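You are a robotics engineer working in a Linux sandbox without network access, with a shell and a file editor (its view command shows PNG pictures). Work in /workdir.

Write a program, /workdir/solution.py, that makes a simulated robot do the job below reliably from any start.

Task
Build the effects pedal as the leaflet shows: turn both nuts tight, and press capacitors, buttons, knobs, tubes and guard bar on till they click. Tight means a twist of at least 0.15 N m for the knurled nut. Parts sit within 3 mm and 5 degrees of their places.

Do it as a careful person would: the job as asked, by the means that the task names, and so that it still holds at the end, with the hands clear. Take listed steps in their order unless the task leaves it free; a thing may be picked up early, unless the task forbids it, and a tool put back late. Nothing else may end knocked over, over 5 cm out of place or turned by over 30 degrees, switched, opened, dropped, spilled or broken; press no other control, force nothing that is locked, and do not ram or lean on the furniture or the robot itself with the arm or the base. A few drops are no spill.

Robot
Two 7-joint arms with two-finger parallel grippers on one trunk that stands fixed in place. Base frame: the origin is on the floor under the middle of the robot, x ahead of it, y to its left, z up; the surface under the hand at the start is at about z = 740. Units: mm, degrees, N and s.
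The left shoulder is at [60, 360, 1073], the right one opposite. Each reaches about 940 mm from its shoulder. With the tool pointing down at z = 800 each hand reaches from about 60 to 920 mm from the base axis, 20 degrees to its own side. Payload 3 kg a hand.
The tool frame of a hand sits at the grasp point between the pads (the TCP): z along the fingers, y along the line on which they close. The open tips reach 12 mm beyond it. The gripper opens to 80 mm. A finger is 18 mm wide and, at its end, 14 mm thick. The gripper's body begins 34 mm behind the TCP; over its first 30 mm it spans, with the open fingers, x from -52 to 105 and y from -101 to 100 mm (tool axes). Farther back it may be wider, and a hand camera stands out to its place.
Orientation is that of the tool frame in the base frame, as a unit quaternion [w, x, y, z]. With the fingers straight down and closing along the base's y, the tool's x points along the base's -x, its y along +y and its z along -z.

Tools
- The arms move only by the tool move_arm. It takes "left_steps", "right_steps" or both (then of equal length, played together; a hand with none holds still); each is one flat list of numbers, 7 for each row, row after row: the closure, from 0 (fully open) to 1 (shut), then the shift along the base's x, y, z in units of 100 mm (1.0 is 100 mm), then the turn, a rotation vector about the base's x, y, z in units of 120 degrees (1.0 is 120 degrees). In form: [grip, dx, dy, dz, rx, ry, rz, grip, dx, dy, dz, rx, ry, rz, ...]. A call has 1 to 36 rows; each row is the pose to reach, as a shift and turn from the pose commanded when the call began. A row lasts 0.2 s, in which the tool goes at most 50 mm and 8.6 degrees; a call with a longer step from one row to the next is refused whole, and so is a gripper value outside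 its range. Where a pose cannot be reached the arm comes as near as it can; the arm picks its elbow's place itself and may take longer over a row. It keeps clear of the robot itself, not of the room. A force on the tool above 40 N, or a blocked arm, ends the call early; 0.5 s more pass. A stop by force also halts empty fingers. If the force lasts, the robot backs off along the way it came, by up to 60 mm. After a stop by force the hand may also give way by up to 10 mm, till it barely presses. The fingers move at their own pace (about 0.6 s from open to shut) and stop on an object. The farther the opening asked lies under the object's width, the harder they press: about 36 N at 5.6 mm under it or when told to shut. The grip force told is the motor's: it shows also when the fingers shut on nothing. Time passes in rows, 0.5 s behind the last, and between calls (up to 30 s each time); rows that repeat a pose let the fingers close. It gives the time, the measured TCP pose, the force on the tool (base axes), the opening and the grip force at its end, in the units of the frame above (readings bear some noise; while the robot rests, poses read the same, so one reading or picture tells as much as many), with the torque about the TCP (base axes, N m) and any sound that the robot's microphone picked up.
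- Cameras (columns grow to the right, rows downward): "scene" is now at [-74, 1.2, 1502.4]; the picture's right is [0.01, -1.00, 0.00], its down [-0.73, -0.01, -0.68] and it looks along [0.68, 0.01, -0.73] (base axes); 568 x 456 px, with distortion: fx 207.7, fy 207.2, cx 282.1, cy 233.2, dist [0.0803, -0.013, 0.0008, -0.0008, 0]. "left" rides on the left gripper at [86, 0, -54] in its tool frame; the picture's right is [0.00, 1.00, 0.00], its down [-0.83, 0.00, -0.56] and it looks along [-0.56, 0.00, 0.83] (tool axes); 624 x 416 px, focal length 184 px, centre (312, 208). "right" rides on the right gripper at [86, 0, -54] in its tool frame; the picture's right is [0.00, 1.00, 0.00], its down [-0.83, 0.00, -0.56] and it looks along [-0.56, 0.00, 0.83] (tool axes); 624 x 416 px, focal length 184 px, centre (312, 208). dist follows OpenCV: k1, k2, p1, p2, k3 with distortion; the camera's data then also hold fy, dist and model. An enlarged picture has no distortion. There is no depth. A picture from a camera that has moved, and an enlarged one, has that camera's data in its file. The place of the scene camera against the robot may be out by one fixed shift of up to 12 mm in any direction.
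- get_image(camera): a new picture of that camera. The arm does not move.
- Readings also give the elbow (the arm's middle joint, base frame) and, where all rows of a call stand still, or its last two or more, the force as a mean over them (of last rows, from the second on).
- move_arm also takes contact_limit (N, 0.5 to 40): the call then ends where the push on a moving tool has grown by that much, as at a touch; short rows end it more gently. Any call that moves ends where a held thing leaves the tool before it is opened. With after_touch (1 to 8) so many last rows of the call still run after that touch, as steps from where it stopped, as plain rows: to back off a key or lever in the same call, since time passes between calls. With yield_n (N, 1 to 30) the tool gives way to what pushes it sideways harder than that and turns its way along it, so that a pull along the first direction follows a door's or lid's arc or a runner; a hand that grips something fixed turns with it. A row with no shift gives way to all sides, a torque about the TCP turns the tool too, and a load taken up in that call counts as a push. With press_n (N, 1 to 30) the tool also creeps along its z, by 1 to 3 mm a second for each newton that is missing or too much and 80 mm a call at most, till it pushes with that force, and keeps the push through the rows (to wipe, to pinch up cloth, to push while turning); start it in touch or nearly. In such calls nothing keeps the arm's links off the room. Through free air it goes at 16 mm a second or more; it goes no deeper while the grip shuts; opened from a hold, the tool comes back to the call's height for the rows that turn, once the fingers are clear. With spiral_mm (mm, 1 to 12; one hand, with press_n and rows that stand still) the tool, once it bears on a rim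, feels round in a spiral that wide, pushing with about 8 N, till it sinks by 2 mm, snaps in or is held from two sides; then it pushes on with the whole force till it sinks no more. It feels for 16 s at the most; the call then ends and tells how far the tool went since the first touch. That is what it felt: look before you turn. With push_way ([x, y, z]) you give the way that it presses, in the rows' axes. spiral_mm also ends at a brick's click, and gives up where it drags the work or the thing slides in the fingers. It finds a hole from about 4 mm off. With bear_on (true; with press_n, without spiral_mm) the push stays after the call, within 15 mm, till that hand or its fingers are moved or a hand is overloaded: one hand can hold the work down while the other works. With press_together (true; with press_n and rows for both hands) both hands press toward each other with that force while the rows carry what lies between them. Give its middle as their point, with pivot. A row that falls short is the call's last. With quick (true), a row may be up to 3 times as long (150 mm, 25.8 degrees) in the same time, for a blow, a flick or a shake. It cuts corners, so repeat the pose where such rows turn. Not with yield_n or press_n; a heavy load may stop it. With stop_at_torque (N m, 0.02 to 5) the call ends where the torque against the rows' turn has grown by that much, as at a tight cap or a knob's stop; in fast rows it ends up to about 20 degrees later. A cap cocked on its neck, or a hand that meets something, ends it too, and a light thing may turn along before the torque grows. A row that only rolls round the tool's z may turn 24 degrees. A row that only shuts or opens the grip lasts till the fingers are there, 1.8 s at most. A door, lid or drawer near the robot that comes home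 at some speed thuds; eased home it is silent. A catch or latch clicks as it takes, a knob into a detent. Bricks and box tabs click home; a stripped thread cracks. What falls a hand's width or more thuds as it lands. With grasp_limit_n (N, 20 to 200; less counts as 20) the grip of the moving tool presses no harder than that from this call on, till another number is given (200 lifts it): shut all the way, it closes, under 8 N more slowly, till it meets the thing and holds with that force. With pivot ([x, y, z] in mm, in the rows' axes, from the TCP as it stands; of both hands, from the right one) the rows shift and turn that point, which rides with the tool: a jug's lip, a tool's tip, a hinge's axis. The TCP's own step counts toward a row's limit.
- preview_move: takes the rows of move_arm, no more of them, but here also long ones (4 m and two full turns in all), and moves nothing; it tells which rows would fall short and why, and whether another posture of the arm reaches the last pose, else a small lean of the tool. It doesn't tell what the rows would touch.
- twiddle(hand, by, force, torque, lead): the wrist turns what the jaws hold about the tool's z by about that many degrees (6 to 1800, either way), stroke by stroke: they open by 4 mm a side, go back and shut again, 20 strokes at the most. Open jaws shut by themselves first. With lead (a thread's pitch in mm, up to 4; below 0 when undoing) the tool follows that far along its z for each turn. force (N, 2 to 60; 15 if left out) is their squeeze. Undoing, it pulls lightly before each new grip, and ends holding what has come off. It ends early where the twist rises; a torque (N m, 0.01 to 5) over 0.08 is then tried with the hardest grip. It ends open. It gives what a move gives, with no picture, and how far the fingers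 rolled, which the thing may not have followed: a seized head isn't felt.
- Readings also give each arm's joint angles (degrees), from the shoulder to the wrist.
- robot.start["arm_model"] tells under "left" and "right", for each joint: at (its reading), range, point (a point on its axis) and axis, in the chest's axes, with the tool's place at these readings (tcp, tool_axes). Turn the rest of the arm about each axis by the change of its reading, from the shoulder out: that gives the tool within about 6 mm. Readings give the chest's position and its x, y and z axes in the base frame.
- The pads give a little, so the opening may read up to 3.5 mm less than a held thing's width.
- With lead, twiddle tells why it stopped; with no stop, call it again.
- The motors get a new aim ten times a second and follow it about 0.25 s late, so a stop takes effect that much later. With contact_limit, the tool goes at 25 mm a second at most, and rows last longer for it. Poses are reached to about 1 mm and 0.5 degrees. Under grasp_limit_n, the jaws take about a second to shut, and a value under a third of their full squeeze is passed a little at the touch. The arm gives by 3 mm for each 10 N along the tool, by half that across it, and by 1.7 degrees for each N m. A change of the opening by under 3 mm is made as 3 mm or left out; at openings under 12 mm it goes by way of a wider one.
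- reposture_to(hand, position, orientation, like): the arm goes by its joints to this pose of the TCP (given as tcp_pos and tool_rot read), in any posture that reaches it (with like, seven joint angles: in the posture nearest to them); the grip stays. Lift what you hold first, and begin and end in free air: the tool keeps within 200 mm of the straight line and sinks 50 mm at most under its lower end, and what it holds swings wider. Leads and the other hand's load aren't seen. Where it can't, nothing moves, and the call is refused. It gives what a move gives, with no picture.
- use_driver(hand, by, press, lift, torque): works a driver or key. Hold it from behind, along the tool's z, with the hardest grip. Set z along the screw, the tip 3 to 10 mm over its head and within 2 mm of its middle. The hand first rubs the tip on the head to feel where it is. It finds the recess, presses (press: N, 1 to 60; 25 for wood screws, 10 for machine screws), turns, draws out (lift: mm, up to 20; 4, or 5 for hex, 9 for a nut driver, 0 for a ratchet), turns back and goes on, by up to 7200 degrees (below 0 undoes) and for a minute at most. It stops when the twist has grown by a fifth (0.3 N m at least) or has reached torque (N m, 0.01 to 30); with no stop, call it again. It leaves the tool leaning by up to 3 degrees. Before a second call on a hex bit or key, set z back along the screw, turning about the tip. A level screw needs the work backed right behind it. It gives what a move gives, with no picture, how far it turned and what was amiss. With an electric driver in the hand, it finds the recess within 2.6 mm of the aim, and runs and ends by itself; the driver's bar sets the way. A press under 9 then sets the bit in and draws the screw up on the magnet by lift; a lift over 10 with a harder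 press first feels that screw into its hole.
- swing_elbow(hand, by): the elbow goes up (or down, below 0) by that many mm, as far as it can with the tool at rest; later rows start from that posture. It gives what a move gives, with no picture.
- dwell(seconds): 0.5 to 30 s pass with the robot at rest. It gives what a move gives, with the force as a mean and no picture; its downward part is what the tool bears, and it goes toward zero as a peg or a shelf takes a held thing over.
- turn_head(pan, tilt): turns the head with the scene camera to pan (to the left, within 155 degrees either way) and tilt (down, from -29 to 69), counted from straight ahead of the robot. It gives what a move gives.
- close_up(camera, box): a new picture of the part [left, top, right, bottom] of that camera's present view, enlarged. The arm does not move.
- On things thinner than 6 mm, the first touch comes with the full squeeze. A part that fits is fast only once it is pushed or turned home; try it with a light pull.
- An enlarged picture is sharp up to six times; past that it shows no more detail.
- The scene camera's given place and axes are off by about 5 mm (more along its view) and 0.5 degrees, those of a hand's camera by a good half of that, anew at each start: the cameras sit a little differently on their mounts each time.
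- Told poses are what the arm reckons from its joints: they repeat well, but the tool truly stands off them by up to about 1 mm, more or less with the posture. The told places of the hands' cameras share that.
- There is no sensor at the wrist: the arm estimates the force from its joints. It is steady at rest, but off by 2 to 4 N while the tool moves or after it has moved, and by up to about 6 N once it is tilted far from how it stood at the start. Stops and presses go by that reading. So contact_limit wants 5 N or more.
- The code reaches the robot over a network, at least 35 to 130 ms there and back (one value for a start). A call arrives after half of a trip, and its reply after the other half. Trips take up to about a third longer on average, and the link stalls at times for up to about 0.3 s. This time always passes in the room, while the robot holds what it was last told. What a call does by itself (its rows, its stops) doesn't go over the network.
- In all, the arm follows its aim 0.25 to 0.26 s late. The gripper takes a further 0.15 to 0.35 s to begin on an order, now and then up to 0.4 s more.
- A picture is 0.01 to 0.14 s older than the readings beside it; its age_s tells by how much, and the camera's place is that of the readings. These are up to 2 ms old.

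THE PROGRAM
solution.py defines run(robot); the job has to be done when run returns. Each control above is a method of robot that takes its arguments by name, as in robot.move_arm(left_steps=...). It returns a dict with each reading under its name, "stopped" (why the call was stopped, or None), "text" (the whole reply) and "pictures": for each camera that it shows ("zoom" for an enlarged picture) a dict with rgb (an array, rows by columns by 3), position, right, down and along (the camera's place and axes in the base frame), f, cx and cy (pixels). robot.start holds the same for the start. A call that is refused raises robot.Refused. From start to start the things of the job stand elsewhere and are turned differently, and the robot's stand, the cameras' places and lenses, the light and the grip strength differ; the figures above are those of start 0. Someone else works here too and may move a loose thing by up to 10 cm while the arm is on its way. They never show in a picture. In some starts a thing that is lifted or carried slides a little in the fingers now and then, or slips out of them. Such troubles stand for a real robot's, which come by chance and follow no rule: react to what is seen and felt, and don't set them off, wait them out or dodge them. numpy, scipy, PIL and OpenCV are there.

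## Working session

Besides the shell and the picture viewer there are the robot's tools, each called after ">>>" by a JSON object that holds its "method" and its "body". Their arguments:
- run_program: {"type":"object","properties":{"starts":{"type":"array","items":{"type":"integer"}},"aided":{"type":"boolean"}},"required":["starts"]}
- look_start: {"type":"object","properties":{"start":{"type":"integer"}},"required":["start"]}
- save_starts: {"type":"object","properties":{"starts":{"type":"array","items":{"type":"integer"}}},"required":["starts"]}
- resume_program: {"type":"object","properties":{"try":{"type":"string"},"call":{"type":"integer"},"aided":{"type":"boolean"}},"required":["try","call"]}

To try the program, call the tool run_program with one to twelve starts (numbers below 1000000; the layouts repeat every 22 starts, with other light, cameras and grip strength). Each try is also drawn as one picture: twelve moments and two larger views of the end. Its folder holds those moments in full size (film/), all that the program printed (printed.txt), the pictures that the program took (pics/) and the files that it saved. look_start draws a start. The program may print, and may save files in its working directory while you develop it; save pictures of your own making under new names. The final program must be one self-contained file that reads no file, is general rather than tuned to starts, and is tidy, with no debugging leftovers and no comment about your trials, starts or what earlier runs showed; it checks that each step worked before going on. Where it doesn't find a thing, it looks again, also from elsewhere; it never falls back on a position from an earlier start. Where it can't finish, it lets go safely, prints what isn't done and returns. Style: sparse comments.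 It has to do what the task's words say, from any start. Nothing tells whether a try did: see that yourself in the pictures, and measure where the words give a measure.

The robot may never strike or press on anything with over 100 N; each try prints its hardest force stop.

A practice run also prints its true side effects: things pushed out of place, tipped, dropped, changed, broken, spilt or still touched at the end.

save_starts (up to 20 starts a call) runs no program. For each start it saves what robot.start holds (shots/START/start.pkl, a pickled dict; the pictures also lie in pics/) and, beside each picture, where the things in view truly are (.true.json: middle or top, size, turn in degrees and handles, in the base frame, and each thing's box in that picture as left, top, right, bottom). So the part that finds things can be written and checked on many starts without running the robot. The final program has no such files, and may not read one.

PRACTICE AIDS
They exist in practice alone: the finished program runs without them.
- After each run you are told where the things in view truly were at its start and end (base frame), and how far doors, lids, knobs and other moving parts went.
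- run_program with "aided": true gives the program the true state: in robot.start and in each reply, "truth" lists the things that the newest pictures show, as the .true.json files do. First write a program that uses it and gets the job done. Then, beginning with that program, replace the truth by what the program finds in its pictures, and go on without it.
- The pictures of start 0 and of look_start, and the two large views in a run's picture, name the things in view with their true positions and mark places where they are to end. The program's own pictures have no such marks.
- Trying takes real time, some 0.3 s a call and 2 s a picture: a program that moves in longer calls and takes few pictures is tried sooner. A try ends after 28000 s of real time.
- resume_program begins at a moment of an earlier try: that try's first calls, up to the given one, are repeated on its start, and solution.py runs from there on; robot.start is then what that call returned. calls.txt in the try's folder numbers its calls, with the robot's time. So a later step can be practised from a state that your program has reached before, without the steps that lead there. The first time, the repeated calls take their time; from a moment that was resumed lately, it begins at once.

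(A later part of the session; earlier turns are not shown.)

```bash
cd /workdir; cat src/35_parts.py; cat src/40_sight.py
```

```text
# ---------------------------------------------------------------- the parts
# Pedal frame: x from the switches toward the tubes, z up from the underside of the base.

SIDES = (-1, 1)
SWITCHES = [(-36, 52 * s) for s in SIDES]


def wooden(tint):
    return like(tint, 0.32, -0.45, 0.2)


def metallic(tint):
    return np.maximum(like(tint, 0.12, -0.09, 0.1), ramp(abs(tint[..., 2]), 0.2, 0.4) * like(tint, 0.1, -0.08, 0.22))


class Kind(Model):
    """A sort of part. The cue rates tints for it and is high at its spots, over a patch of the given radius.
    Rests are the attitudes in which it can lie, each with the height of its origin. Other things can lie on its deck."""

    def __init__(self, name, solids, edges, cue, spots, patch, size, rests, glass=False, deck=None):
        super().__init__(solids, edges, glass)
        self.name, self.cue, self.spots, self.patch = name, cue, vec(*spots), patch
        self.size, self.rests, self.big, self.deck = size, rests, size > 50, deck
        self.points, self.round = np.concatenate([solid.points for solid in solids]), False

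    def distance(self, P):
        return np.min([solid.distance(P) for solid in self.solids], 0)


def yawed(height, step, span=360, R=np.eye(3)):
    return [(turn(Z, yaw) @ R, height) for yaw in np.arange(0, span, step)]


def round_kind(name, r, half, edges, cue, spots, patch, solids=None):
    rests = [(np.eye(3), half)] + yawed(r, 12, 360 if solids else 180, turn(Y, 90))
    kind = Kind(name, solids or [Post(r, (-half, half))], edges, cue, spots, patch, np.hypot(r, half), rests, bool(solids))
    kind.round, kind.radius, kind.half = True, r, half
    return kind


def plain_kind(name, r, half, bevel, tone, cue):
    post = Post(r - 0.1, (bevel - half, half - bevel))
    spots = [0.8 * r * heading(a) + s * half * Z for a in range(0, 360, 60) for s in (-0.7, 0, 0.5)]
    kind = round_kind(name, r, half, lambda eye: [post_outline(post, eye, tone)], cue, spots, r - 1.5)
    kind.opaque = []
    return kind


def base_kind():
    slabs = [Box((-62, 62), (-80, 80), (0, 5)), Box((-59, 59), (-77, 77), (0, 12))]
    bodies = [Box((x - 9.8, x + 9.8), (y - 9.7, y + 9.7), (12, 45)) for x, y in SWITCHES]
    stems = [Post(r, z, at) for at in SWITCHES for r, z in ((6, (45, 59)), (4, (59, 68)))]
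    bracket = [Box((-52.5, -15.5), (20.7 * s, 23.5 * s), (12, 18.5)) for s in SIDES]
    bracket += [Box((-34 + 15.7 * t, -34 + 18.5 * t), (10.1 * s, 23.5 * s), (12, 18.5)) for s in SIDES for t in SIDES]
    standoffs = [Post(4, (12, 17), (x, 62.5 * s)) for x in (4, 48) for s in SIDES]
    pins = [Post(2, (17, 26), (4, 62.5 * s)) for s in SIDES]

    def edges(eye):
        return ([frame((-62, 62), (-80, 80), 4.8, LIGHT, 4)] + [box_outline(b, eye, BLUE) for b in bodies]
                + [box_outline(b, eye, DARK) for b in bracket] + [limbs(p, eye, ANY) for p in stems]
                + [post_outline(p, eye, YELLOW, 12) for p in standoffs])

    return Kind("base", slabs + bodies + stems + bracket + standoffs + pins, edges,
                lambda t: np.maximum(like(t, 0.12, -0.09, 0.12), ramp(t[..., 2], 0.2, 0.4)),
                grid((-8, 8), (-30, 0, 30), [12]), 65, 120, yawed(0, 5), deck=slabs[1])


def board_kind():
    plate = Box((-28, 28), (-68, 68), (0, 2))
    sockets = [Post(11, (2, 22), (14, 24 * s)) for s in SIDES]
    pots, bushes, shafts = ([Post(r, z, (-19, y)) for y in (-44, 0, 44)]
                            for r, z in ((8, (2, 14)), (4.4, (14, 31)), (3, (31, 42.5))))
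    rings = [Post(9.6, (2, 7), (14, 53 * s)) for s in SIDES]

    def edges(eye):
        return ([box_outline(plate, eye, GREEN)] + [post_outline(p, eye, ANY) for p in sockets + pots]
                + [post_outline(p, eye, ANY, 12) for p in shafts] + [limbs(p, eye, YELLOW) for p in bushes]
                + [rim(7.1, 22, DARK, p.at) for p in sockets] + [post_outline(p, eye, -GREEN) for p in rings]
                + [rim(2.7, 2, -GREEN, (-22, 62.5 * s), 12) for s in SIDES])

    return Kind("circuit board", [plate] + sockets + pots + bushes + shafts + rings, edges,
                lambda t: ramp(-t[..., 1], 0.1, 0.22) * ramp(-t[..., 0], -0.08, 0.04),
                grid([-3], (-60, -22, 0, 22, 60), [2]), 55, 80, yawed(4, 6), deck=plate)


def cover_kind():
    shell = Box((-62, 62), (-80, 80), (0, 41.5))
    bushes = [Post(7, (41.5, 46.5), (40, 58 * s)) for s in SIDES]
    holes = [rim(6.8, 41.5, -RED, at) for at in SWITCHES] + [rim(5.4, 41.5, -RED, (7, y), 16) for y in (-44, 0, 44)]
    holes += [rim(12.4, 41.5, -RED, (40, 24 * s), 36) for s in SIDES]
    holes += [rim(r, 46.5, tone, p.at, n) for p in bushes for r, tone, n in ((7, -RED, 20), (3.5, DARK, 12))]
    return Kind("cover", [shell] + bushes, lambda eye: [box_outline(shell, eye, RED, 4)] + holes,
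                lambda t: ramp(t[..., 0], 0.55, 0.8), grid((-20, 20), (-70, -20, 20, 70), [41.5]), 70, 110, yawed(0, 5),
                deck=shell)


def stand_kind():
    posts = [Post(10.75, (0, 10.5), (0, 58 * s)) for s in SIDES]
    spots = [vec(*p.at, 10.5) + 8 * heading(a) for p in posts for a in range(0, 360, 60)]
    return Kind("stand", posts, lambda eye: [post_outline(p, eye, YELLOW) for p in posts], wooden, spots, 9, 70,
                yawed(0, 4, 180))


def bar_kind():
    half = vec((0, 46, 19), (0, 54.5, 15.5), (0, 58, 7), (0, 58, -29))
    corners = np.vstack([half[::-1] * vec(1, -1, 1), half])
    rods = [Placed(Post(2.8, (0, norm(b - a))), Pose(a, swing(Z, b - a))) for a, b in zip(corners, corners[1:])]
    collars, tips = ([Post(r, z, (0, 58 * s)) for s in SIDES] for r, z in ((5, (-32, -29)), (2.5, (-39, -32))))
    solids = [Placed(Post(4, (-52, 52)), Pose(19 * Z, turn(X, 90)))] + [Post(4, (-40, 19), post.at) for post in collars]

    def edges(eye):
        return ([moved(limbs(rod.solid, rod.pose.inv @ eye, LIGHT), rod.pose) for rod in rods]
                + [post_outline(post, eye, LIGHT, 16) for post in collars + tips])

    spots = np.vstack([grid([0], range(-40, 41, 10), [19]), grid([0], (-58, 58), range(-30, 11, 10))])
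    kind = Kind("guard bar", solids, edges, metallic, spots, 22, 74, yawed(4.5, 6, 360, turn(Y, 90)))
    kind.opaque, kind.chrome = rods + collars + tips, True
    return kind


def leaflet_kind():
    up = turn(Y, 28) @ Z
    edges = [line(-211 * Y, 211 * Y, -up, -YELLOW, 8)]
    edges += [line(211 * s * Y, 211 * s * Y + 250 * up, s * Y, LIGHT, 8) for s in SIDES]
    board = Placed(Box((-2, 60), (-213, 213), (-3, 320)), Pose(R=turn(Y, 28)))
    return Kind("leaflet", [board], lambda eye: edges, None, [], 0, 400, yawed(0, 4, 49, turn(Z, -24)), True)


def transformer_kind():
    """A dark block. Yellow tape runs over its top and down two sides."""
    block = Box((-15, 15), (-20, 20), (-12, 12))
    core, tape = Box((-14.75, 14.75), (-19.8, 19.8), (-11.7, 11.6)), Box((-15.1, 15.1), (-20, 20), (-10, 12.1))
    corners = vec((-15.1, -10), (-15.1, 12.1), (15.1, 12.1), (15.1, -10))
    band = [line((a[0], 8.76 * s, a[1]), (b[0], 8.76 * s, b[1]), s * Y, YELLOW, 2)
            for a, b in zip(corners, corners[1:]) for s in SIDES]
    band += [line((15.1 * s, -8, -10), (15.1 * s, 8, -10), -Z, YELLOW, 2) for s in SIDES]

    def edges(eye):
        dark, yellow = box_outline(core, eye, DARK, 2), box_outline(tape, eye, YELLOW, 2)
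        return [dark[~taped(dark[:, 0])], yellow[taped(yellow[:, 0])]] + band

    def attitudes(angles):
        return [rest for axis in (X, Y) for a in angles for R in [turn(axis, a)]
                for rest in yawed(abs(R[2]) @ block.hi, 12, 360, R)]

    spots = grid((-15, -8, 0, 8, 15), (-20, -14, -4, 4, 14, 20), (-12, -6, 0, 6, 12))
    kind = Kind("transformer", [block], edges, lambda t: ramp(-t[..., 1], 0.6, 0.9), spots[(abs(spots) == block.hi).sum(1) == 1],
                9, 28, yawed(12, 9, 180) + yawed(12, 9, 180, turn(X, 180)) + attitudes([90]))
    kind.opaque, kind.leans = [core], attitudes((22, 45, 68, 112, 135, 158))
    return kind


def taped(P):
    return (abs(P[:, 1]) < 9) & (P[:, 2] > -9)


def nut_kind():
    def edges(eye):
        face = 5 if eye[2] > 0 else -5
        side = post_outline(Post(11.6, (-5, 5)), eye, ANY, 16)
        return [rim(11.6, face, ANY, n=32), rim(6.86, face, ANY), side[side[:, 0, 2] != face]]

    def cue(t):
        return np.maximum(like(t, 0.12, -0.09, 0.1), ramp(t[..., 2], 0.2, 0.4) * like(t, 0.12, -0.09, 0.2))

    kind = round_kind("nut", 12, 5, edges, cue, [9.3 * heading(a) + 5 * Z for a in range(0, 360, 45)], 11)
    kind.opaque = []
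    return kind


def tube_kind():
    def edges(eye):
        discs = [arc(8.85, 12.8 * end + 0.6 * s, eye, s * Z, LIGHT) for end in SIDES for s in SIDES]
        return discs + [limbs(Post(10.6, (-15, 17)), eye, ANY, 2.5), limbs(Post(6.9, (-9, 10)), eye, DARK, 2.5),
                        limbs(Post(6.4, (-23, -19.6)), eye, DARK, 1), arc(6.4, -22.4, eye, -Z, DARK),
                        arc(10.3, 17.8, eye, -Z, ANY), arc(8, 25.4, eye, Z, ANY)]

    solids = [Post(6.5, (-27, -17)), Post(10.3, (-17, 19)), Post(7, (19, 31))]
    return round_kind("tube", 10.3, 27, edges, lambda t: ramp(-t[..., 2], 0, 0.25) * like(t, 0.12, -0.1, 0.25),
                      grid([0], [0], (-7, -2, 3, 8)), 9, solids)


def pad_model(width):
    edges = []
    for s in SIDES:
        def y(v):
            return s * (width / 2 + v)

        edges += [line((PAD, y(9.32), -5), (PAD, y(9.32), 6), s * Y, DARK, 0.7),
                  line((-7, y(8.55), -6.4), (6, y(8.55), -6.4), s * Y, DARK, 0.8),
                  line((7.1, y(1), 9.85), (7.1, y(8), 9.85), Z, DARK, 0.7),
                  line((-PAD, y(1), -6.45), (-PAD, y(7), -6.45), -X, DARK, 0.7)]
    return Model([], lambda eye: edges)


BASE, BOARD, COVER, STAND, BAR = base_kind(), board_kind(), cover_kind(), stand_kind(), bar_kind()
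LEAFLET, TRANSFORMER, NUT, TUBE = leaflet_kind(), transformer_kind(), nut_kind(), tube_kind()
CAPACITOR = plain_kind("capacitor", 7, 10, 0.1, BLUE, lambda t: ramp(t[..., 1] - t[..., 0], 0.2, 0.45) * ramp(t[..., 1], 0, 0.15))
BUTTON = plain_kind("button", 11.5, 7.5, 0.25, DARK, lambda t: ramp(-t[..., 2], 0.2, 0.45) * like(t, 0.12, -0.1, 0.3))
CREAM_KNOB = plain_kind("cream knob", 9.5, 8.5, 0.5, ANY, lambda t: like(t, 0.17, -0.26, 0.13) * ramp(t[..., 2], -0.4, 0))
YELLOW_KNOB = plain_kind("yellow knob", 9.5, 8.5, 0.5, YELLOW, lambda t: ramp(-t[..., 1], 0.6, 0.9))
TEAL_KNOB = plain_kind("teal knob", 9.5, 8.5, 0.5, TEAL, lambda t: ramp(-t[..., 0], 0.1, 0.3) * like(t, t[..., 0], -0.1, 0.3))


# ---------------------------------------------------------------- finding things

TRAY = 9
CELL = 1.5
FAINT, SURE = 0.4, 0.58


class Thing:
    def __init__(self, kind, pose, score=1.0):
        self.kind, self.pose, self.score = kind, pose, score
        self.fixed = kind.name in ("base", "stand", "leaflet", "obstacle")
        self.inspected = self.carried = self.cleared = self.felt = False
        self.setbacks = 0

    @property
    def pose(self):
        return self._pose

    @pose.setter
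    def pose(self, pose):
        self._pose, self.points = pose, pose @ self.kind.points
        self.bounds = self.points.min(0), self.points.max(0)

    @property
    def sure(self):
        return self.fixed or self.score > SURE

    def distance(self, P):
        return self.kind.distance(self.pose.inv @ P)

    def overlaps(self, other):
        return (norm(self.pose.p - other.pose.p) < self.kind.size + other.kind.size and
                min(other.distance(np.vstack([self.points, self.pose.p])).min(), self.distance(other.points).min()) < -3)


class Bench:
    """The mat on its tray, the table around it, and what is known to be on them."""

    def __init__(self, middle):
        self.level, self.middle, self.things, self.mistakes = middle[2], middle, [], []
        self.mat, self.half, self.front = Pose(middle), vec(400, 500), -np.inf
        xs, ys = np.arange(-250, 235, CELL), np.arange(-460, 460, CELL)
        self.cells = middle + grid(xs, ys, [0]).reshape(len(xs), len(ys), 3)
        self.bare = np.zeros(self.cells.shape[:2], bool)

    def of(self, kind):
        return [thing for thing in self.things if thing.kind is kind]

    def with_things(self, things):
        bench = copy(self)
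        bench.things = list(things)
        return bench

    def inside(self, P):
        """How far within the tray's border."""
        return (self.half - abs((self.mat.inv @ P)[..., :2])).min(-1)

    def floor(self, P, overhang=0):
        return self.level - TRAY * (self.inside(P) < -overhang)

    def support(self, p):
        """The height of the surface under a point."""
        heights = [self.floor(p, 4)]
        for thing in self.things:
            deck, q = thing.kind.deck, thing.pose.inv @ p
            if deck and q[2] > deck.hi[2] and (abs(q[:2]) < deck.hi[:2]).all():
                heights.append((thing.pose @ vec(*q[:2], deck.hi[2]))[2])
        return max(heights)

    def over_floor(self, P):
        above = P[:, 2] - self.level
        return np.minimum(above + TRAY, np.maximum(above, -self.inside(P)))

    def clearance(self, P, ignore=(), limit=20):
        """The distance of each point from the nearest thing, up to the limit."""
        gap, lo, hi = np.full(len(P), float(limit)), P.min(0) - limit, P.max(0) + limit
        for thing in self.things:
            low, high = thing.bounds
            if thing not in ignore and (low < hi).all() and (high > lo).all():
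                near = ((P > low - limit) & (P < high + limit)).all(1)
                if near.any():
                    gap[near] = np.minimum(gap[near], thing.distance(P[near]))
        return gap

    def screened(self, P, eye, own):
        """The share of the points that large things hide from the eye."""
        near = [t for t in self.things if t.kind.big and t not in own and norm(t.pose.p - P[0]) < 300]
        return float(hidden(P, eye, [Placed(solid, t.pose) for t in near for solid in t.kind.opaque], 0).mean())

    def rectangle(self, mask):
        """The pose and half sizes of the smallest rectangle around the cells."""
        centre, size, degrees = cv2.minAreaRect((self.cells[mask] - self.middle)[:, :2].astype(np.float32))
        return Pose(self.middle + vec(*centre, 0), turn(Z, degrees)), vec(*size) / 2


class View:
    """Pictures from one camera position, laid out on the bench's cells at a height over the mat or over a thing's deck."""

    def __init__(self, pictures, bench, height=10, on=None):
        self.pictures, self.bench, self.eye = pictures, bench, pictures[0].camera.p
        self.ground = (on.pose @ on.kind.deck.hi)[2] if on else bench.level
        self.P = P = bench.cells + (self.ground - bench.level + height) * Z
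        self.tints, self.source = np.zeros(P.shape, np.float32), np.full(P.shape[:2], -1)
        best = np.zeros(P.shape[:2])
        if on:
            best[(abs((bench.of(BASE)[0].pose.inv @ P)[..., :2]) > BASE.deck.hi[:2] + 10).any(-1)] = np.inf
        for k, picture in enumerate(pictures):
            uv = picture.project(P)
< truncated lines 315-335 >
... self.free).astype(np.float32)
        narrow, wide = (cv2.GaussianBlur(cue, (0, 0), k * radius / CELL) for k in (0.7, 1.6))
        response, found = (narrow - 0.8 * wide) * (self.source >= 0), []
        while len(found) < count and response.max() > 0.035:
            found.append(np.unravel_index(response.argmax(), response.shape))
            cv2.circle(response, (int(found[-1][1]), int(found[-1][0])), int(1.8 * radius / CELL), 0, -1)
        return found

    def sightings(self, kind, count):
        within = self.bench.inside(self.P) > {STAND: 14, BAR: -50}.get(kind, -np.inf)
        cue = kind.cue(self.tints) * within * (self.P[..., 0] > self.bench.front + 8)
        height = {COVER: 30, TRANSFORMER: 20}.get(kind, 10)
        radius = {BAR: 66, TUBE: 16, TRANSFORMER: 20}.get(kind, 30 if kind.patch > 30 else 10)
        found = []
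        for cell in self.peaks(cue, kind.patch, count):
            point = self.slid(self.P[cell], self.ground + self.bench.floor(self.P[cell]) - self.bench.level + height)
            around = point + 0.6 * kind.size * grid((-1, 0, 1), (-1, 0, 1), [0])
            shown = [p for p in self.pictures if p.shows(around).any()] if kind.big else []
            thing = locate(kind, point, shown or [self.pictures[self.source[cell]]], self.bench, radius)
            coarse = ramp(self.pictures[self.source[cell]].scale(point), 1.1, 0.7) * (kind in (NUT, TUBE))
            thing.score *= 1 - 0.45 * max(coarse, ramp(-self.bench.inside(thing.pose.p), 50, 110))
            if kind.round:
                thing.score = min(thing.score, 1.2 - 1.1 * self.bench.screened(thing.points, self.eye, []))
            found.append(thing)
        return [thing for thing in found if thing.pose.p[0] > self.bench.front]


def agreement(kind, pose, pictures):
    """How much more the part's place than its surroundings has the part's colour."""
    inside, outside = [], []
    for picture in pictures:
        spots = pose @ kind.spots
        halo = pose.p + (kind.size + 5) * rim(1, 0, ANY)[:, 0] @ swing(Z, picture.camera.p - pose.p).T
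        if kind is BAR:
            halo = pose @ np.vstack([kind.spots * vec(1, 1 + 0.2 * s, 1) + 12 * s * Z for s in SIDES])
        spots, halo = spots[picture.shows(spots)], halo[picture.shows(halo)]
        for P, rates in ((spots, inside), (halo, outside)):
            tints = picture.tint(P)
            if len(halo) > 4:
                tints[:, 2] = picture.light(P) - np.median(picture.light(halo))
            rates += list(kind.cue(tints))
    return np.mean(inside or [0]) - (2 if kind is BAR else 0 if kind.big else 1) * np.mean(outside or [0])


def taping(pose, pictures):
    """How much more the transformer's tape than the rest of its faces is yellow; a middle value if no tape is in view."""
    spots = TRANSFORMER.spots
    normals, tape = np.trunc(spots / abs(spots).max(0)), taped(spots)
    weight = vec(*(ramp(normals @ unit(pose.inv @ p.camera.p), 0.15, 0.4) * p.shows(pose @ spots) for p in pictures))
    yellow = (weight * vec(*(TRANSFORMER.cue(p.tint(pose @ spots)) for p in pictures))).sum(0)
    weight = weight.sum(0)
    return (yellow[tape].sum() + 0.3) / (weight[tape].sum() + 1) - 2 * yellow[~tape].sum() / (weight[~tape].sum() + 1)


def rated(kind, fit, pictures):
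    """The fitted thing with a score. Shiny parts mirror their neighbours, so from close by their edges count most."""
    match = taping(fit.pose, pictures) if kind is TRANSFORMER else agreement(kind, fit.pose, pictures)
    tint = ramp(match, 0.05, 0.7 if kind is STAND else 0.5)
    shiny = kind is BAR or kind in (TUBE, NUT) and pictures[0].scale(fit.pose.p) > 3.5
    least = 0.7 if shiny else 0.3
    edges = ramp(fit.seen, 0.15, 0.55) * {TUBE: fit.quality / 0.75, BAR: 2 * fit.quality - 0.35}.get(kind, fit.quality)
    return Thing(kind, fit.pose, float((least + (1 - least) * tint) * edges))


def best(things):
    return max(things, key=lambda thing: thing.score)


def tilts(pose, degrees):
    return [pose.nudged(np.r_[0, 0, 0, degrees * heading(a)]) for a in range(0, 360, 60)]


def locate(kind, point, pictures, bench, radius, leaning=False):
    """The thing that best explains the pictures, lying at rest within the radius of the point."""
    step = 5 if kind.patch > 30 else {BAR: 4, TRANSFORMER: 3}.get(kind, 2)
    poses = [Pose((*point[:2], bench.support(point) + height), R) for R, height in (kind.leans if leaning else kind.rests)]
    if kind is STAND:
        poses = [pose.shifted(58 * s * pose.R[:, 1]) for pose in poses for s in SIDES]
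    poses = sweep(kind, poses, pictures, level_shifts(radius, step), step)
    upright = [pose for pose in poses[3:] if kind.round and pose.axis[2] > 0.9]
    spread = (6, 6, 4, 5, 5, 5) if kind is BOARD else (6, 6, 1, 1, 1, 5) if kind.big else (4, 4, 1.5, 8, 8, 8)
    reaches = (6, 4, 3, 2, 1.2) if step > 2 else (2.5, 1.5, 1)
    thing = best(rated(kind, Fit(kind, pose, pictures, spread, reaches), pictures) for pose in poses[:3] + upright)
    if kind is TRANSFORMER and thing.score < 0.8 and not leaning:
        return best([thing, locate(kind, point, pictures, bench, radius, True)])
    return thing


def flipped(pose):
    return pose @ Pose(R=turn(X, 180))


def resting(kind, R):
    """The nearest attitude in which the part lies flat, and the height of its origin then."""
    ups = [(s * rest[2], height) for rest, height in kind.rests for s in SIDES]
    if kind.round:
        ups = [(np.sign(R[2, 2]) * Z, kind.half), (unit(R[2] * vec(1, 1, 0)), kind.radius)]
    up, height = max(ups, key=lambda rest: R[2] @ rest[0])
    return swing(R @ up, Z) @ R, height


def at_rest(kind, pose, bench):
    R, height = resting(kind, pose.R)
    return Pose((*pose.p[:2], bench.support(pose.p) + height), R)


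def lies_flat(thing, bench, degrees=3):
    return norm(thing.pose.gap(at_rest(thing.kind, thing.pose, bench))[3:]) < degrees


def refine(thing, pictures, bench, radius=8):
    """The thing as close pictures show it: flat on the bench, unless a tilt explains them clearly better."""
    kind = thing.kind

    def fitted(pose, spread, reaches=(2.5, 1.5, 0.9, 0.6)):
        return rated(kind, Fit(kind, pose, pictures, spread, (*reaches, 0.8, 0.6)), pictures)

    free, level = (5, 5, 5, 15, 15, 15), (4, 4, 0.4, 1, 1, 8)
    starts = sweep(kind, [thing.pose], pictures, level_shifts(radius, 2), 2)
    if thing.inspected:
        spread = (3, 3, 0.5, 1, 1, 3) if lies_flat(thing, bench) else (3, 3, 1.5, 3, 3, 3)
        return best(fitted(pose, spread) for pose in [thing.pose] + starts)
    if not kind.big:
        starts.append(locate(kind, thing.pose.p, pictures, bench, radius).pose)
    loose = best(fitted(pose, free) for pose in starts)
    if kind is BAR:
        loose = best([loose] + [fitted(pose, free, (12, 8, 5, 3, 2, 1.2)) for pose in starts + tilts(starts[0], 10)])
    if kind is BOARD:
        return loose
    flat = best(fitted(at_rest(kind, pose, bench), level) for pose in starts + [loose.pose])
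    others = [t for t in bench.things if norm(t.pose.p - thing.pose.p) > 5]
    propped = abs(bench.inside(flat.pose.p)) < kind.size or any(t.distance(flat.points).min() < 1 for t in others)
    if not kind.big and (propped or flat.score < 0.6):
        loose = best([loose] + [fitted(pose, free, (3, 2, 1.3, 0.9)) for pose in tilts(loose.pose, 22)])
    return loose if loose.score > flat.score + (0.04 if propped and not lies_flat(loose, bench, 6) else 0.2) else flat


def tube_marks(pose, picture):
    """The higher, the better a light cap at the pose's top and a dark band between pins at its foot match the picture."""
    out = unit((pose.inv @ picture.camera.p) * vec(1, 1, 0))
    around = vec(*[turn(Z, a) @ out for a in range(-48, 49, 3)])

    def patch(r, lo, hi):
        return picture.light(pose @ (r * around + np.arange(lo, hi + 0.1, 0.5)[:, None, None] * Z))

    def banding(light):
        return abs(light[3:] - light[:-3]).mean()

    cap, band, pins = patch(7.5, 17, 25), patch(6.4, -22.5, -19.5), [patch(6, -18, -15), patch(6, -26.5, -24)]
    return (cap.mean() - 2.6 * band.mean() + 0.8 * sum(light.mean() for light in pins)
            + 2 * (banding(patch(6.2, -25, -17)) - banding(cap)))


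def right_way_round(thing, pictures):
    """The part's pose with z toward its top, and how clearly the pictures tell the ends apart."""
    poses = thing.pose, flipped(thing.pose)
    if thing.kind is TUBE:
        fits = [Fit(TUBE, pose, pictures, (4, 4, 0.4, 1, 1, 4), (2.5, 1.5, 0.9, 0.6)) for pose in poses]
        scores = [sum(6 * fit.quality + tube_marks(fit.pose, picture) for picture in pictures) for fit in fits]
        poses, marks = (thing.pose, fits[1].pose), (scores[0] - scores[1]) / 4
    elif thing.kind is NUT:
        marks = 1 if thing.felt else np.sign(thing.pose.axis[2])
    else:
        marks = sum(top_marks(thing, picture) for picture in pictures) if thing.kind.round else 1
    return poses[int(marks < 0)], abs(marks)


def top_marks(thing, picture):
    """Above zero if the end that the picture shows says that the part's z points to its top.
    A capacitor's foot is blue; that of a button or knob has a hole, which doesn't show in deep shade."""
    kind, pose = thing.kind, thing.pose
    end = np.sign((picture.camera.p - pose.p) @ pose.axis)
    inner, outer = (pose @ np.concatenate([rim(0.36 * kind.radius + s * d, end * kind.half, ANY, n=48)[:, 0]
                                           for d in (1, 1.6, 2.2)]) for s in SIDES)
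    facing = end * unit(picture.camera.p - inner[0]) @ pose.axis
    if picture.shows(inner).mean() < 0.9:
        return 0.0
    if kind is CAPACITOR:
        foot, lit = kind.cue(picture.tint(inner)).mean(), 1
    else:
        light = picture.light(outer).mean()
        foot, lit = ramp(light - picture.light(inner).mean(), 0.1, 0.28), ramp(light, 1.7, 2.6)
    return float(end * ramp(facing, 0.15, 0.45) * ((1 - foot) * lit - foot))


def aligned(kind, pose, reference):
    """Of the poses that look like this one, the nearest to the reference."""
    if kind.round:
        sign = 1 if kind is TUBE else np.sign(pose.axis @ reference.axis)
        return Pose(pose.p, swing(reference.axis, sign * pose.axis) @ reference.R)
    yaws = (0, 180) if kind in (TRANSFORMER, STAND, BAR) else [0]
    return min((pose @ Pose(R=turn(Z, yaw)) for yaw in yaws), key=lambda p: norm(p.gap(reference)[3:]))


def mat_tint(picture, P):
    """The mat is the bluest large area on the table."""
    tints = picture.tint(P[picture.shows(P)]) + picture.mount.cast
    blue = tints[:, 1] - tints[:, 0]
    return np.median(tints[blue > np.percentile(blue, 80) - 0.12], 0) * vec(1, 1, 0)


def patches(mask, least):
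    """The connected patches of a mask that cover at least so many square mm."""
    n, labels, stats, _ = cv2.connectedComponentsWithStats(mask.astype(np.uint8))
    return [labels == k for k in range(1, n) if stats[k, cv2.CC_STAT_AREA] * CELL ** 2 >= least]


def find_mat(bench, views):
    """Takes the mat's place, and that of the table's front edge, from views."""
    wood = np.any([(wooden(view.tints) > 0.4) & (view.free > 0) for view in views], 0)
    bench.front = bench.cells[np.argmax(wood.mean(1) > 0.35), 0, 0]
    plain = np.any([(like(view.tints, 0, 0, 0.11) > 0.4) & (view.free > 0) for view in views], 0)
    pieces = patches(cv2.morphologyEx(plain.astype(np.uint8), cv2.MORPH_OPEN, np.ones((5, 5))), 8000)
    if pieces:
        bench.mat, half = bench.rectangle(np.any(pieces, 0))
        bench.half, bench.bare = half + 3.5, np.any(pieces, 0)
        bench.front = min(bench.front, bench.cells[bench.bare][:, 0].min())


def find_leaflet(bench, pictures):
    poses = [Pose(bench.middle + vec(220, 0, -TRAY), R) for R, _ in LEAFLET.rests]
    pose = sweep(LEAFLET, poses, pictures, grid(np.arange(-72, 73, 8), np.arange(-200, 201, 10), [0]), 8)[0]
    fit = Fit(LEAFLET, pose, pictures, (20, 20, 0.5, 0.1, 0.1, 5), (14, 10, 7, 5))
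    return Thing(LEAFLET, fit.pose if fit.quality > 0.4 else Pose(bench.middle + vec(180, 0, -TRAY)), fit.quality)


def obstacle(solid, pose, size):
    return Thing(Kind("obstacle", [solid], None, None, [], 0, size, []), pose)


def find_holders(bench, views):
    """The wooden rails and rings on the mat, as blocks to keep clear of."""
    wood = np.any([(wooden(view.tints) > 0.4) & (view.free > 0) for view in views], 0) & (bench.inside(bench.cells) > 14)
    holders = []
    for patch in patches(cv2.morphologyEx(wood.astype(np.uint8), cv2.MORPH_OPEN, np.ones((2, 2))), 90):
        pose, (a, b) = bench.rectangle(patch)
        solid = Post(max(a, b), (0, 12)) if min(a, b) > 0.8 * max(a, b) else Box((-a, a), (-b, b), (0, 9))
        holders.append(obstacle(solid, pose, np.hypot(a, b) + 6))
    return holders


def stood(stand):
    """The bar's pose in its stand."""
    return stand.pose.shifted(43 * Z)


def holds_bar(stand, pictures):
    fits = [Fit(BAR, stood(stand), [picture], (1, 1, 1, 1, 1, 1)) for picture in pictures]
    return any(fit.quality > 0.32 and fit.seen > 0.5 for fit in fits)


def take_stock(bench, views, wanted):
    """Adds the things that the views show to the bench, up to the wanted number of each kind.
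    Those seen but faintly so far have to give way to better ones."""
    def admit(found):
        for thing in sorted(found, key=lambda t: -t.score):
            mistaken = any(kind is thing.kind and norm(p - thing.pose.p) < 8 for kind, p in bench.mistakes)
            solid = [t for t in bench.things if t.kind.cue and (t.kind, thing.kind) != (STAND, BAR)]
            if (thing.score > FAINT and len(bench.of(thing.kind)) < wanted[thing.kind] and not mistaken
                    and not any(thing.overlaps(t) for t in solid)):
                for new in [thing] + [Thing(BAR, stood(thing))] * (thing.kind is STAND):
                    bench.things.append(new)
                    for view in views:
                        view.blank(new)

    def seek(kind):
        lacking = wanted[kind] - len(bench.of(kind))
        if lacking <= 0:
            return []
        found = [thing for view in views for thing in view.sightings(kind, 2 if kind.patch > 30 else lacking + 3)]
        return found + [thing for thing in faint if thing.kind is kind]

    faint = [thing for thing in bench.things if not thing.sure]
    bench.things = [thing for thing in bench.things if thing.sure]
    for view in views:
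        for thing in bench.things:
            view.blank(thing)
    if BAR in wanted:
        admit(Thing(BAR, stood(stand)) for stand in bench.of(STAND) if any(holds_bar(stand, v.pictures) for v in views))
    for kind in wanted:
        if kind.size > 25 and not kind.round and kind is not BAR:
            admit(seek(kind))
    admit([thing for kind in wanted if kind.round and kind not in (NUT, CREAM_KNOB) for thing in seek(kind)])
    admit([thing for kind in wanted if kind in (NUT, CREAM_KNOB) for thing in seek(kind)])
    if BAR in wanted:
        admit(seek(BAR))
```

```bash
cd /workdir; cat src/50_plans.py; cat dev/replay.py; cat dev/r8.py
```

```text
# ---------------------------------------------------------------- grasps and plans

HOVER = 42
AWKWARD = 14


class Grasp:
    """The tool's pose in a part's frame, the part's width between the pads, and which way is up in that frame.
    Tipped is how the tool leans when it lets go, if the part is to topple then."""

    def __init__(self, hold, width, cost, gaps=(10, 5), up=Z):
        self.hold, self.width, self.cost, self.gaps, self.up = hold, width, cost, gaps, up
        self.tipped, self.in_holes = None, False
        self.least = width - 4.5

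    def way_out(self, tool):
        return -tool.axis if self.in_holes else rise(tool)


class Seat:
    """A part's place on its host. The part first meets the host at entry above that place, and is past every rim at play.
    It finds its way in from up to catch aside. The camera takes it for farther off in the hand than it is, by bias."""

    def __init__(self, kind, host, place, entry, play, catch=1.2, bias=0.7):
        self.kind, self.host, self.place = kind, host, Pose(place)
        self.entry, self.play, self.catch, self.bias = entry, play, catch, bias
        self.snaps = kind not in (BOARD, TRANSFORMER, COVER, NUT)
        self.thing, self.done, self.tries = None, False, 0


def leaflet_steps():
    steps = [(BOARD, BASE, [(26, 0, 18.4)], 9, 1.6, 1.2, 0),
             (TRANSFORMER, BASE, [(-34, 0, 23.5)], 7, 2.7, 1.2, 0),
             (CAPACITOR, BOARD, [(14, 53 * s, 12) for s in SIDES], 5, 2.9, 0.6, 1.1),
             (COVER, BASE, [(0, 0, 6.3)], 62, 2.7, 1.2, 0),
             (NUT, BASE, [(*at, 52.8) for at in SWITCHES], 20, 8.5),
             (BUTTON, BASE, [(*at, 68.5) for at in SWITCHES], 7, 4),
             (CREAM_KNOB, BOARD, [(-19, 44, 40)], 11, 4.5),
             (YELLOW_KNOB, BOARD, [(-19, 0, 40)], 11, 4.5),
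             (TEAL_KNOB, BOARD, [(-19, -44, 40)], 11, 4.5),
             (TUBE, BOARD, [(14, 24 * s, 42) for s in SIDES], 15, 5.2),
             (BAR, COVER, [(40, 0, 78)], 8, 5.2, 1.6, 0.5)]
    return [Seat(kind, host, place, *fit) for kind, host, places, *fit in steps for place in places]


def pad_reach(R, direction):
    """How far the pads stand out from the TCP in a direction."""
    P = finger_points(0)
    return float(((P[P[:, 2] > -8] * vec(1, 0, 1)) @ R.T @ direction).max())


def from_above(point, width, yaw, lean, cost, gaps=(10, 5)):
    """A grasp from a part's top whose lowest pad corner is level with the point."""
    R = turn(Z, yaw) @ turn(Y, lean) @ DOWN
    return Grasp(Pose(vec(*point) + pad_reach(R, -Z) * Z, R), width, cost + abs(lean) / 10, gaps)


def from_side(kind, R, cost, offset=(0, 0, 0)):
    """A grasp of a round part that lies with its x down. One that is askew may turn the part square."""
    along, length, diameter = abs(R[2, 1]), 2 * kind.half + 3 * (kind is TUBE), 2 * kind.radius
    across = np.sqrt(1 - min(along, 1) ** 2)
    width = (diameter + 2 * PAD * along) / across if kind is TUBE and along < 0.9 else length * along + diameter * across
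    grasp = Grasp(Pose(vec(*offset) + (kind.radius - 1.6 - pad_reach(R, X)) * X, R), width, cost, up=-X)
    if min(along, across) > 0.1:
        grasp.least = min(length, diameter) - 4.5
    return grasp


def by_rods(places, leans):
    """Grasps of the bar as it lies with its x down, at places given as y, z and yaw."""
    return [Grasp(Pose(vec(depth - pad_reach(R, X), y, z), R), 8, abs(lean) / 8 + (7 - depth) / 2, (16, 8), -X)
            for y, z, yaw in places for lean in leans for depth in (7, 4.5, 2.6)
            for R in [turn(X, yaw) @ SIDEWAYS @ turn(Y, lean)]]


def through_holes(yaw, lean):
    """The cover, by the web between the holes for the tubes."""
    R = turn(Z, yaw) @ turn(Y, lean) @ DOWN
    grasp = Grasp(Pose(vec(40, 0, 40.5) - 6 * R[:, 2], R), 30, abs(lean) / 4, [4])
    grasp.in_holes = True
    return grasp


SIDEWAYS = np.array([-Z, Y, X]).T


def over_bar(lean, cost):
    R = turn(Y, lean) @ downward(90)
    grasp = Grasp(Pose(19 * Z - 3 * R[:, 2], R), 8, cost, [14])
    grasp.tipped = turn(X, 30 if R[0, 2] > 0 else -30)
    return grasp


@cache
def taking_grasps(kind):
    """For the top of a part that the other hand holds out."""
    if kind is BAR:
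        return seating_grasps(kind)[:3]
    return [from_above((0, 0, 1), 2 * kind.radius, 0, lean, 0) for lean in ([0] if kind is NUT else [0, 10, 20])]


@cache
def giving_grasps(kind):
    """For the lower half of a lying part."""
    if kind is BAR:
        return by_rods([(58 * s, -8, 0) for s in SIDES], (0, -12, 12))
    return [from_side(kind, R, lean / 8, (0, 0, -1 - pad_reach(R, Z)))
            for lean in (0, 12) for R in [SIDEWAYS @ turn(Y, -lean)]]


@cache
def seating_grasps(kind):
    leans = (0, -10, 10, -20, 20, -30, 30)
    if kind is BOARD:
        return [from_above((14, 0, 8.5), 70, yaw, lean, 0) for yaw in (0, 180) for lean in leans]
    if kind is COVER:
        return [through_holes(180, lean) for lean in (0, -8, 8, -16, 16)]
    if kind is TRANSFORMER:
        return [from_above((0, 0, z), width, yaw, lean, z / 4) for width, yaw in ((30, 90), (40, 0))
                for z in (0, 3, 5) for lean in leans]
    if kind is BAR:
        return [over_bar(lean, abs(lean) / 10) for lean in leans]
    feet = {CAPACITOR: (7.5, 11), NUT: (1.6, 3), BUTTON: (2.5, 5), TUBE: [28]}.get(kind, (3, 6))
    return [from_above((0, 0, foot - kind.half), 2 * kind.radius, 0, lean, (foot - feet[0]) / 3)
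            for foot in feet for lean in ([0] if kind is NUT else leans)]


@cache
def pressing_grasps(kind):
    """The shut fingertips on a part's top."""
    top = kind.points[:, 2].max() + 1.5
    return [from_above((0, 0, top), 0, 90, lean, 0, [0]) for lean in (0, -10, 10, -20, 20, -30, 30)]


@cache
def fetching_grasps(kind):
    """Every grasp that serves to carry a part elsewhere."""
    leans, offsets = (0, -12, 12, -24, 24, -34, 34, -44, 44), (0, -5, 5)
    if kind is TRANSFORMER:
        return [from_above(x * heading(yaw) + z * Z, width, yaw, lean, (z + 6 + abs(x)) / 3)
                for width, yaw in ((30, 90), (40, 0)) for z in (-6, 0, 4) for lean in leans for x in offsets]
    if kind is COVER:
        return seating_grasps(kind) + [through_holes(0, lean) for lean in (0, -8, 8)]
    if kind is BAR:
        places = [(58 * s, -8, yaw) for s in SIDES for yaw in (0, 180)] + list(grid((0, -32, 32), [19], (90, 270)))
        return [over_bar(lean, 6 - abs(lean) / 10) for lean in (-42, -30, -18, 18, 30, 42)] + by_rods(places, leans)
    if not kind.round:
        return seating_grasps(kind)
    upright = [from_above((x, 0, foot - kind.half), 2 * kind.radius, 0, lean, (foot + abs(x)) / 3)
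               for foot in (1.6, kind.half) for lean in leans for x in offsets]
    if kind is TUBE:
        sides = [(0, 0, offsets + (-12, 12)), (90, 3, [0])]
        sides += [(s * a, 2 + a / 15, (0, -7, 7)) for a in (15, 30, 45) for s in SIDES]
    else:
        sides = [(0, 0, offsets), (90, 1, offsets)]
        sides += [(a, 6 - abs(wrap(a - 45, 90)) / 10, [0] if 30 < a < 150 else offsets) for a in range(0, 180, 15) if a % 90]
    return upright + [from_side(kind, R, cost + abs(lean) / 10 + abs(x) / 3 + high / 2,
                                vec(-high, 0, x + 1.5) if kind is TUBE else turn(X, yaw) @ vec(-high, 0, x))
                      for side, cost, xs in sides for yaw in (side, side + 180) for lean in leans
                      for x in xs for high in (0, 2.5) for R in [turn(X, yaw) @ SIDEWAYS @ turn(Y, lean)]]


@cache
def righting_grasps(kind):
    """For a part that stands on a wrong face. Taken well aslant, it can be toppled onto a better one."""
    half, ups, yaws, lifts = abs(kind.points).max(0), [turn(X, 180)], [0], [0]
    if kind is TRANSFORMER:
        ups, yaws, lifts = ups + [turn(X, 90), turn(Y, 90)], range(0, 360, 90), (0, 5, 10)
    grasps = []
    for up in ups:
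        for yaw, lean, lift in grid(yaws, (44, 0, 20, -20), lifts):
            thickness, across, height = abs(turn(Z, yaw) @ up) @ half
            point = max(0, 12 - thickness) * (lean > 40) * heading(yaw) + (max(-height, height - 22) + 1.6 + lift) * Z
            grasp = from_above(point, 2 * across, yaw, lean, 8 * (lean < 40) + lift / 3)
            grasp.hold, grasp.up = Pose(R=up.T) @ grasp.hold, up[2]
            grasp.tipped = turn(Y, -31 if kind is NUT else -27) if lean > 40 else None
            if lean < 40 or (grasp.tipped @ DOWN @ grasp.hold.R.T)[2, 2] > up[2, 2] + 0.5:
                grasps.append(grasp)
    return grasps


def upset(thing):
    z = thing.pose.axis[2]
    return z < -0.6 if thing.kind.round else thing.kind is TRANSFORMER and z < 0.6


def alike(kind, pose):
    """The poses that a part of this kind can't be told from."""
    if kind.round and abs(pose.axis[2]) < 0.95:
        pose = Pose(pose.p, pose.R @ turn(Z, bearing(-pose.R[2])))
    step = 15 if kind.round else 180 if kind in (TRANSFORMER, BAR) else 360
    return [pose @ Pose(R=turn(Z, yaw)) for yaw in range(0, 360, step)]


def rise(tool):
    """The steepest way up between the pads."""
    return unit(Z - tool.R[:, 1] * tool.R[2, 1])


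def room(bench, tool, opening, ignore=(), own=None):
    """By how much the hand is clearer of everything than it has to be, in mm."""
    fingers, body = tool @ finger_points(round(opening)), tool @ BODY
    return min(4 * (bench.over_floor(fingers).min() - 0.8), bench.clearance(fingers, (own, *ignore)).min() - 1.2,
               bench.over_floor(body).min() - 4, bench.clearance(body, ignore).min() - 4)


def finger_room(bench, tool):
    """The same for fingers that open or shut there."""
    return min(room(bench, tool, opening) for opening in (0, 27, 54, 80))


def access(bench, tool, grasp, gaps, ignore=(), own=None):
    """The cost and the opening of coming down to a grasp."""
    best = np.inf, None
    for k, gap in enumerate(gaps):
        least = room(bench, tool, grasp.width + gap, ignore, own)
        for height, extra in ((0, 0), (8, gap), (20, gap), (HOVER, gap)):
            if least > 0:
                least = min(least, room(bench, tool.shifted(height * grasp.way_out(tool)), grasp.width + extra, ignore, own))
        if least > 0:
            best = min(best, (k + 3 * ramp(least, 3, 0), grasp.width + gap))
    return best


class Reach:
    """A way for an arm to have a part in a grasp."""

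    def __init__(self, cost, arm, grasp, pose, opening=None):
        self.cost, self.arm, self.grasp, self.pose, self.opening = cost, arm, grasp, pose, opening
        self.tool = pose @ grasp.hold


def best_reach(bench, choices, poses, gaps=None, ignore=(), own=None):
    """The cheapest reach among (arm, grasp, further cost) choices and the part's poses, or None."""
    options = [Reach(cost + arm.strain(pose @ grasp.hold), arm, grasp, pose)
               for arm, grasp, cost in choices for pose in poses if pose.R[2] @ grasp.hold.axis < -0.6]
    best = None
    for option in sorted(options, key=lambda o: o.cost):
        if option.cost >= (best.cost if best else np.inf):
            break
        cost, option.opening = access(bench, option.tool, option.grasp, gaps or option.grasp.gaps, ignore, own)
        option.cost += cost + option.arm.dread(option.tool)
        if own and np.isfinite(cost):
            eye = option.tool.shifted(HOVER * rise(option.tool)) @ EYE
            option.cost += 6 * bench.screened(option.pose @ own.kind.points, eye, [own])
        if option.cost < (best.cost if best else np.inf):
            best = option
    return best


class Planner:
    """Finds ways from where a part lies to one of some open seats."""

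    def __init__(self, bench, arms, thing, seats):
        self.bench, self.arms, self.thing, self.seats = bench, arms, thing, seats
        self.kind, self.known = thing.kind, {}

    def seating(self, arm, grasp):
        if (arm, grasp) not in self.known:
            poses = [pose for seat in self.seats for pose in alike(self.kind, seat)]
            ignore = [self.thing] + self.bench.of(BOARD) * (self.kind is COVER)
            self.known[arm, grasp] = best_reach(self.bench, [(arm, grasp, grasp.cost)], poses, [4.4], ignore)
        return self.known[arm, grasp]

    def taking(self, arm):
        """The best grasp in which to take the part from the other hand, and its cost.
        Where none gets it to a seat, it can still be stood on the mat and picked anew."""
        detour = np.inf if self.kind in (TUBE, BAR) else AWKWARD
        return min(((grasp, reach.cost if (reach := self.seating(arm, grasp)) else detour + grasp.cost)
                    for grasp in taking_grasps(self.kind)), key=lambda option: option[1])

    def lying(self, pose):
        return (self.kind.round or self.kind is BAR) and abs(pose.axis[2]) < 0.6

    def pick(self, pose):
        """The pick from which the part gets to a seat without being put down."""
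        if self.lying(pose):
            choices = [(giver, grasp, grasp.cost + self.taking(taker)[1])
                       for giver, taker in (self.arms, self.arms[::-1]) for grasp in giving_grasps(self.kind)]
        else:
            choices = [(arm, grasp, seating.cost) for arm in self.arms for grasp in seating_grasps(self.kind)
                       if (seating := self.seating(arm, grasp))]
        return best_reach(self.bench, choices, alike(self.kind, pose), own=self.thing)


def fetching(bench, arms, thing):
    grasps = (righting_grasps if upset(thing) else fetching_grasps)(thing.kind)
    choices = [(arm, grasp, grasp.cost) for arm in arms for grasp in grasps]
    return best_reach(bench, choices, alike(thing.kind, thing.pose), own=thing)


def free_spots(bench, thing):
    """Points on bare mat with room for the thing, those that both arms reach well first."""
    under = (thing.distance(bench.cells + 5 * Z) < 20) & (bench.inside(bench.cells) > 4) & (thing.kind is COVER)
    bare = cv2.distanceTransform(np.pad(bench.bare | under, 1).astype(np.uint8), cv2.DIST_L2, 3)[1:-1, 1:-1] * CELL
    P, bare = bench.cells[::10, ::10].reshape(-1, 3), bare[::10, ::10].ravel()
    radius = thing.kind.size * (0.5 if thing.kind.big else 1)
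    spare = np.minimum(bare - 0.6 * radius, bench.clearance(P + 8 * Z, [thing], 120) - radius)
    cost = np.hypot(0.7 * (P[:, 0] - 540), P[:, 1]) / 50 + 5 * ramp(spare, 35, 5)
    spots = []
    for k in np.argsort(cost):
        if spare[k] > 5 and all(norm(P[k] - p) > 40 for p in spots):
            spots.append(P[k])
    return spots


def putting(bench, arm, grasp, thing, onward=None):
    """Where the arm can put down a part that it has in a grasp; best where onward(pose) finds a cheap next pick."""
    kind, found, topples = thing.kind, [], grasp.tipped is not None
    held = grasp.tipped @ DOWN @ grasp.hold.R.T if topples else swing(grasp.up, Z)
    flat, height = resting(kind, held)
    lift = max(1.5 - (grasp.hold @ finger_points(round(grasp.width) + 8) @ held[2]).min(),
               1.5 - (kind.points @ held[2]).min() if topples else height)
    for k, spot in enumerate(free_spots(bench, thing)[:25]):
        for yaw in range(0, 360, 45):
            rest = Pose(spot + height * Z, turn(Z, yaw) @ flat)
            there = Pose(spot + lift * Z, turn(Z, yaw) @ held)
            if bench.clearance(rest @ kind.points, [thing]).min() > 4:
                reach = best_reach(bench, [(arm, grasp, k / 3)], [there], [4 if grasp.in_holes else 6], [thing])
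                following = reach and (onward(rest) if onward else reach)
                if following:
                    reach.cost += following.cost
                    found.append(reach)
        if len(found) > 5:
            break
    return min(found, key=lambda reach: reach.cost, default=None)
from lib import *
import lib, json
from PIL import Image
class Replay:
    class Refused(Exception): pass
    def __init__(s,run,layout):
        s.start=pickle.load(open(f'/workdir/shots/{layout}/start.pkl','rb'))
        s.fs=sorted(glob.glob(f'/workdir/runs/{run}/pics/*_zoom.png')); s.calls=[int(l.split()[0]) for l in open(f'/workdir/runs/{run}/calls.txt') if 'close_up' in l]; s.k=0
        s.state=dict(s.start); s.mount={}
        for h in ('left','right'): s.mount[h]=s.pose(h).inv@s.cam(s.start['pictures'][h])
    def cam(s,j): return Pose(j['position'],Rotation.from_matrix(np.array([j[k] for k in('right','down','along')]).T).as_matrix())
    def pose(s,h):
        w,x,y,z=s.state[h+'_tool_rot']; return Pose(s.state[h+'_tcp_pos'],Rotation.from_quat([x,y,z,w]).as_matrix())
    def put(s,h,p):
        x,y,z,w=Rotation.from_matrix(p.R).as_quat(); s.state[h+'_tcp_pos']=list(p.p); s.state[h+'_tool_rot']=[w,x,y,z]
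    def move_arm(s,left_steps=None,right_steps=None,**o):
        h='left' if left_steps else 'right'; r=np.array((left_steps or right_steps)[-7:]); p=s.pose(h)
        s.put(h,Pose(p.p+100*r[1:4],spin(120*r[4:])@p.R)); s.state[h+'_width']=80*(1-r[0])
        return dict(s.state,stopped=None,text='')
    def close_up(s,camera,box):
        f=s.fs[s.k]; s.k+=1; j=json.load(open(f[:-3]+'json')); j['rgb']=np.array(Image.open(f).convert('RGB'))
        t=s.cam(j)@s.mount[camera].inv
        if norm(t.p-s.pose(camera).p)>8: print('  (diverged at call',s.calls[s.k-1],t.p,s.pose(camera).p,')')
        s.put(camera,t); return dict(s.state,stopped=None,text='',pictures={'zoom':j})
    def seek(s,call): s.k=s.calls.index(call)
lib.note_call=lambda *a:0
def _np(p,a): p.id=a.robot.calls[a.robot.k-1]
lib.note_picture=_np
def fitted(job,n):
    for seat in job.seats[:n]:
        old=job.loose(seat.kind)[0]; job.bench.things.remove(old)
        t=Thing(seat.kind,job.place(seat)); t.fixed=True; seat.thing,seat.done=t,True; job.bench.things.append(t)
def show(job):
    for t in job.bench.things: print('   ',t.kind.name,round(t.score,2),t.pose.p.round(),t.pose.axis.round(1),'fixed'*t.fixed)
from replay import *
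import sys
lib.log=lambda *a:None
NAMES={'capacitor':'capacitor','button':'button','nut':'nut','tube':'tube','cream knob':'cream','yellow knob':'yellow','teal knob':'teal','transformer':'transformer'}
for run in sys.argv[1:]:
    n=int(run.split('start')[1])
    r=Replay(run,n%22); job=Job(r)
    try: job.set_up()
    except Exception as e: print(run,'EXC',e); continue
    T=[t for f in glob.glob(f'/workdir/shots/{n%22}/pics/*.true.json') for t in json.load(open(f))['things']]
    s=''; small=[t for t in job.bench.things if t.kind.name in NAMES]
    for t in small:
        d=min([norm(vec(*u['centre'][:2])-t.pose.p[:2]) for u in T if NAMES[t.kind.name] in u['name']] or [999])
        if d>12 or t.score<0.7: s+=f' | {t.kind.name[:4]} {t.score:.2f} {t.pose.p.round()} d={d:.0f}'
    print(run,len(small),'next',r.calls[r.k],s,flush=True)
```

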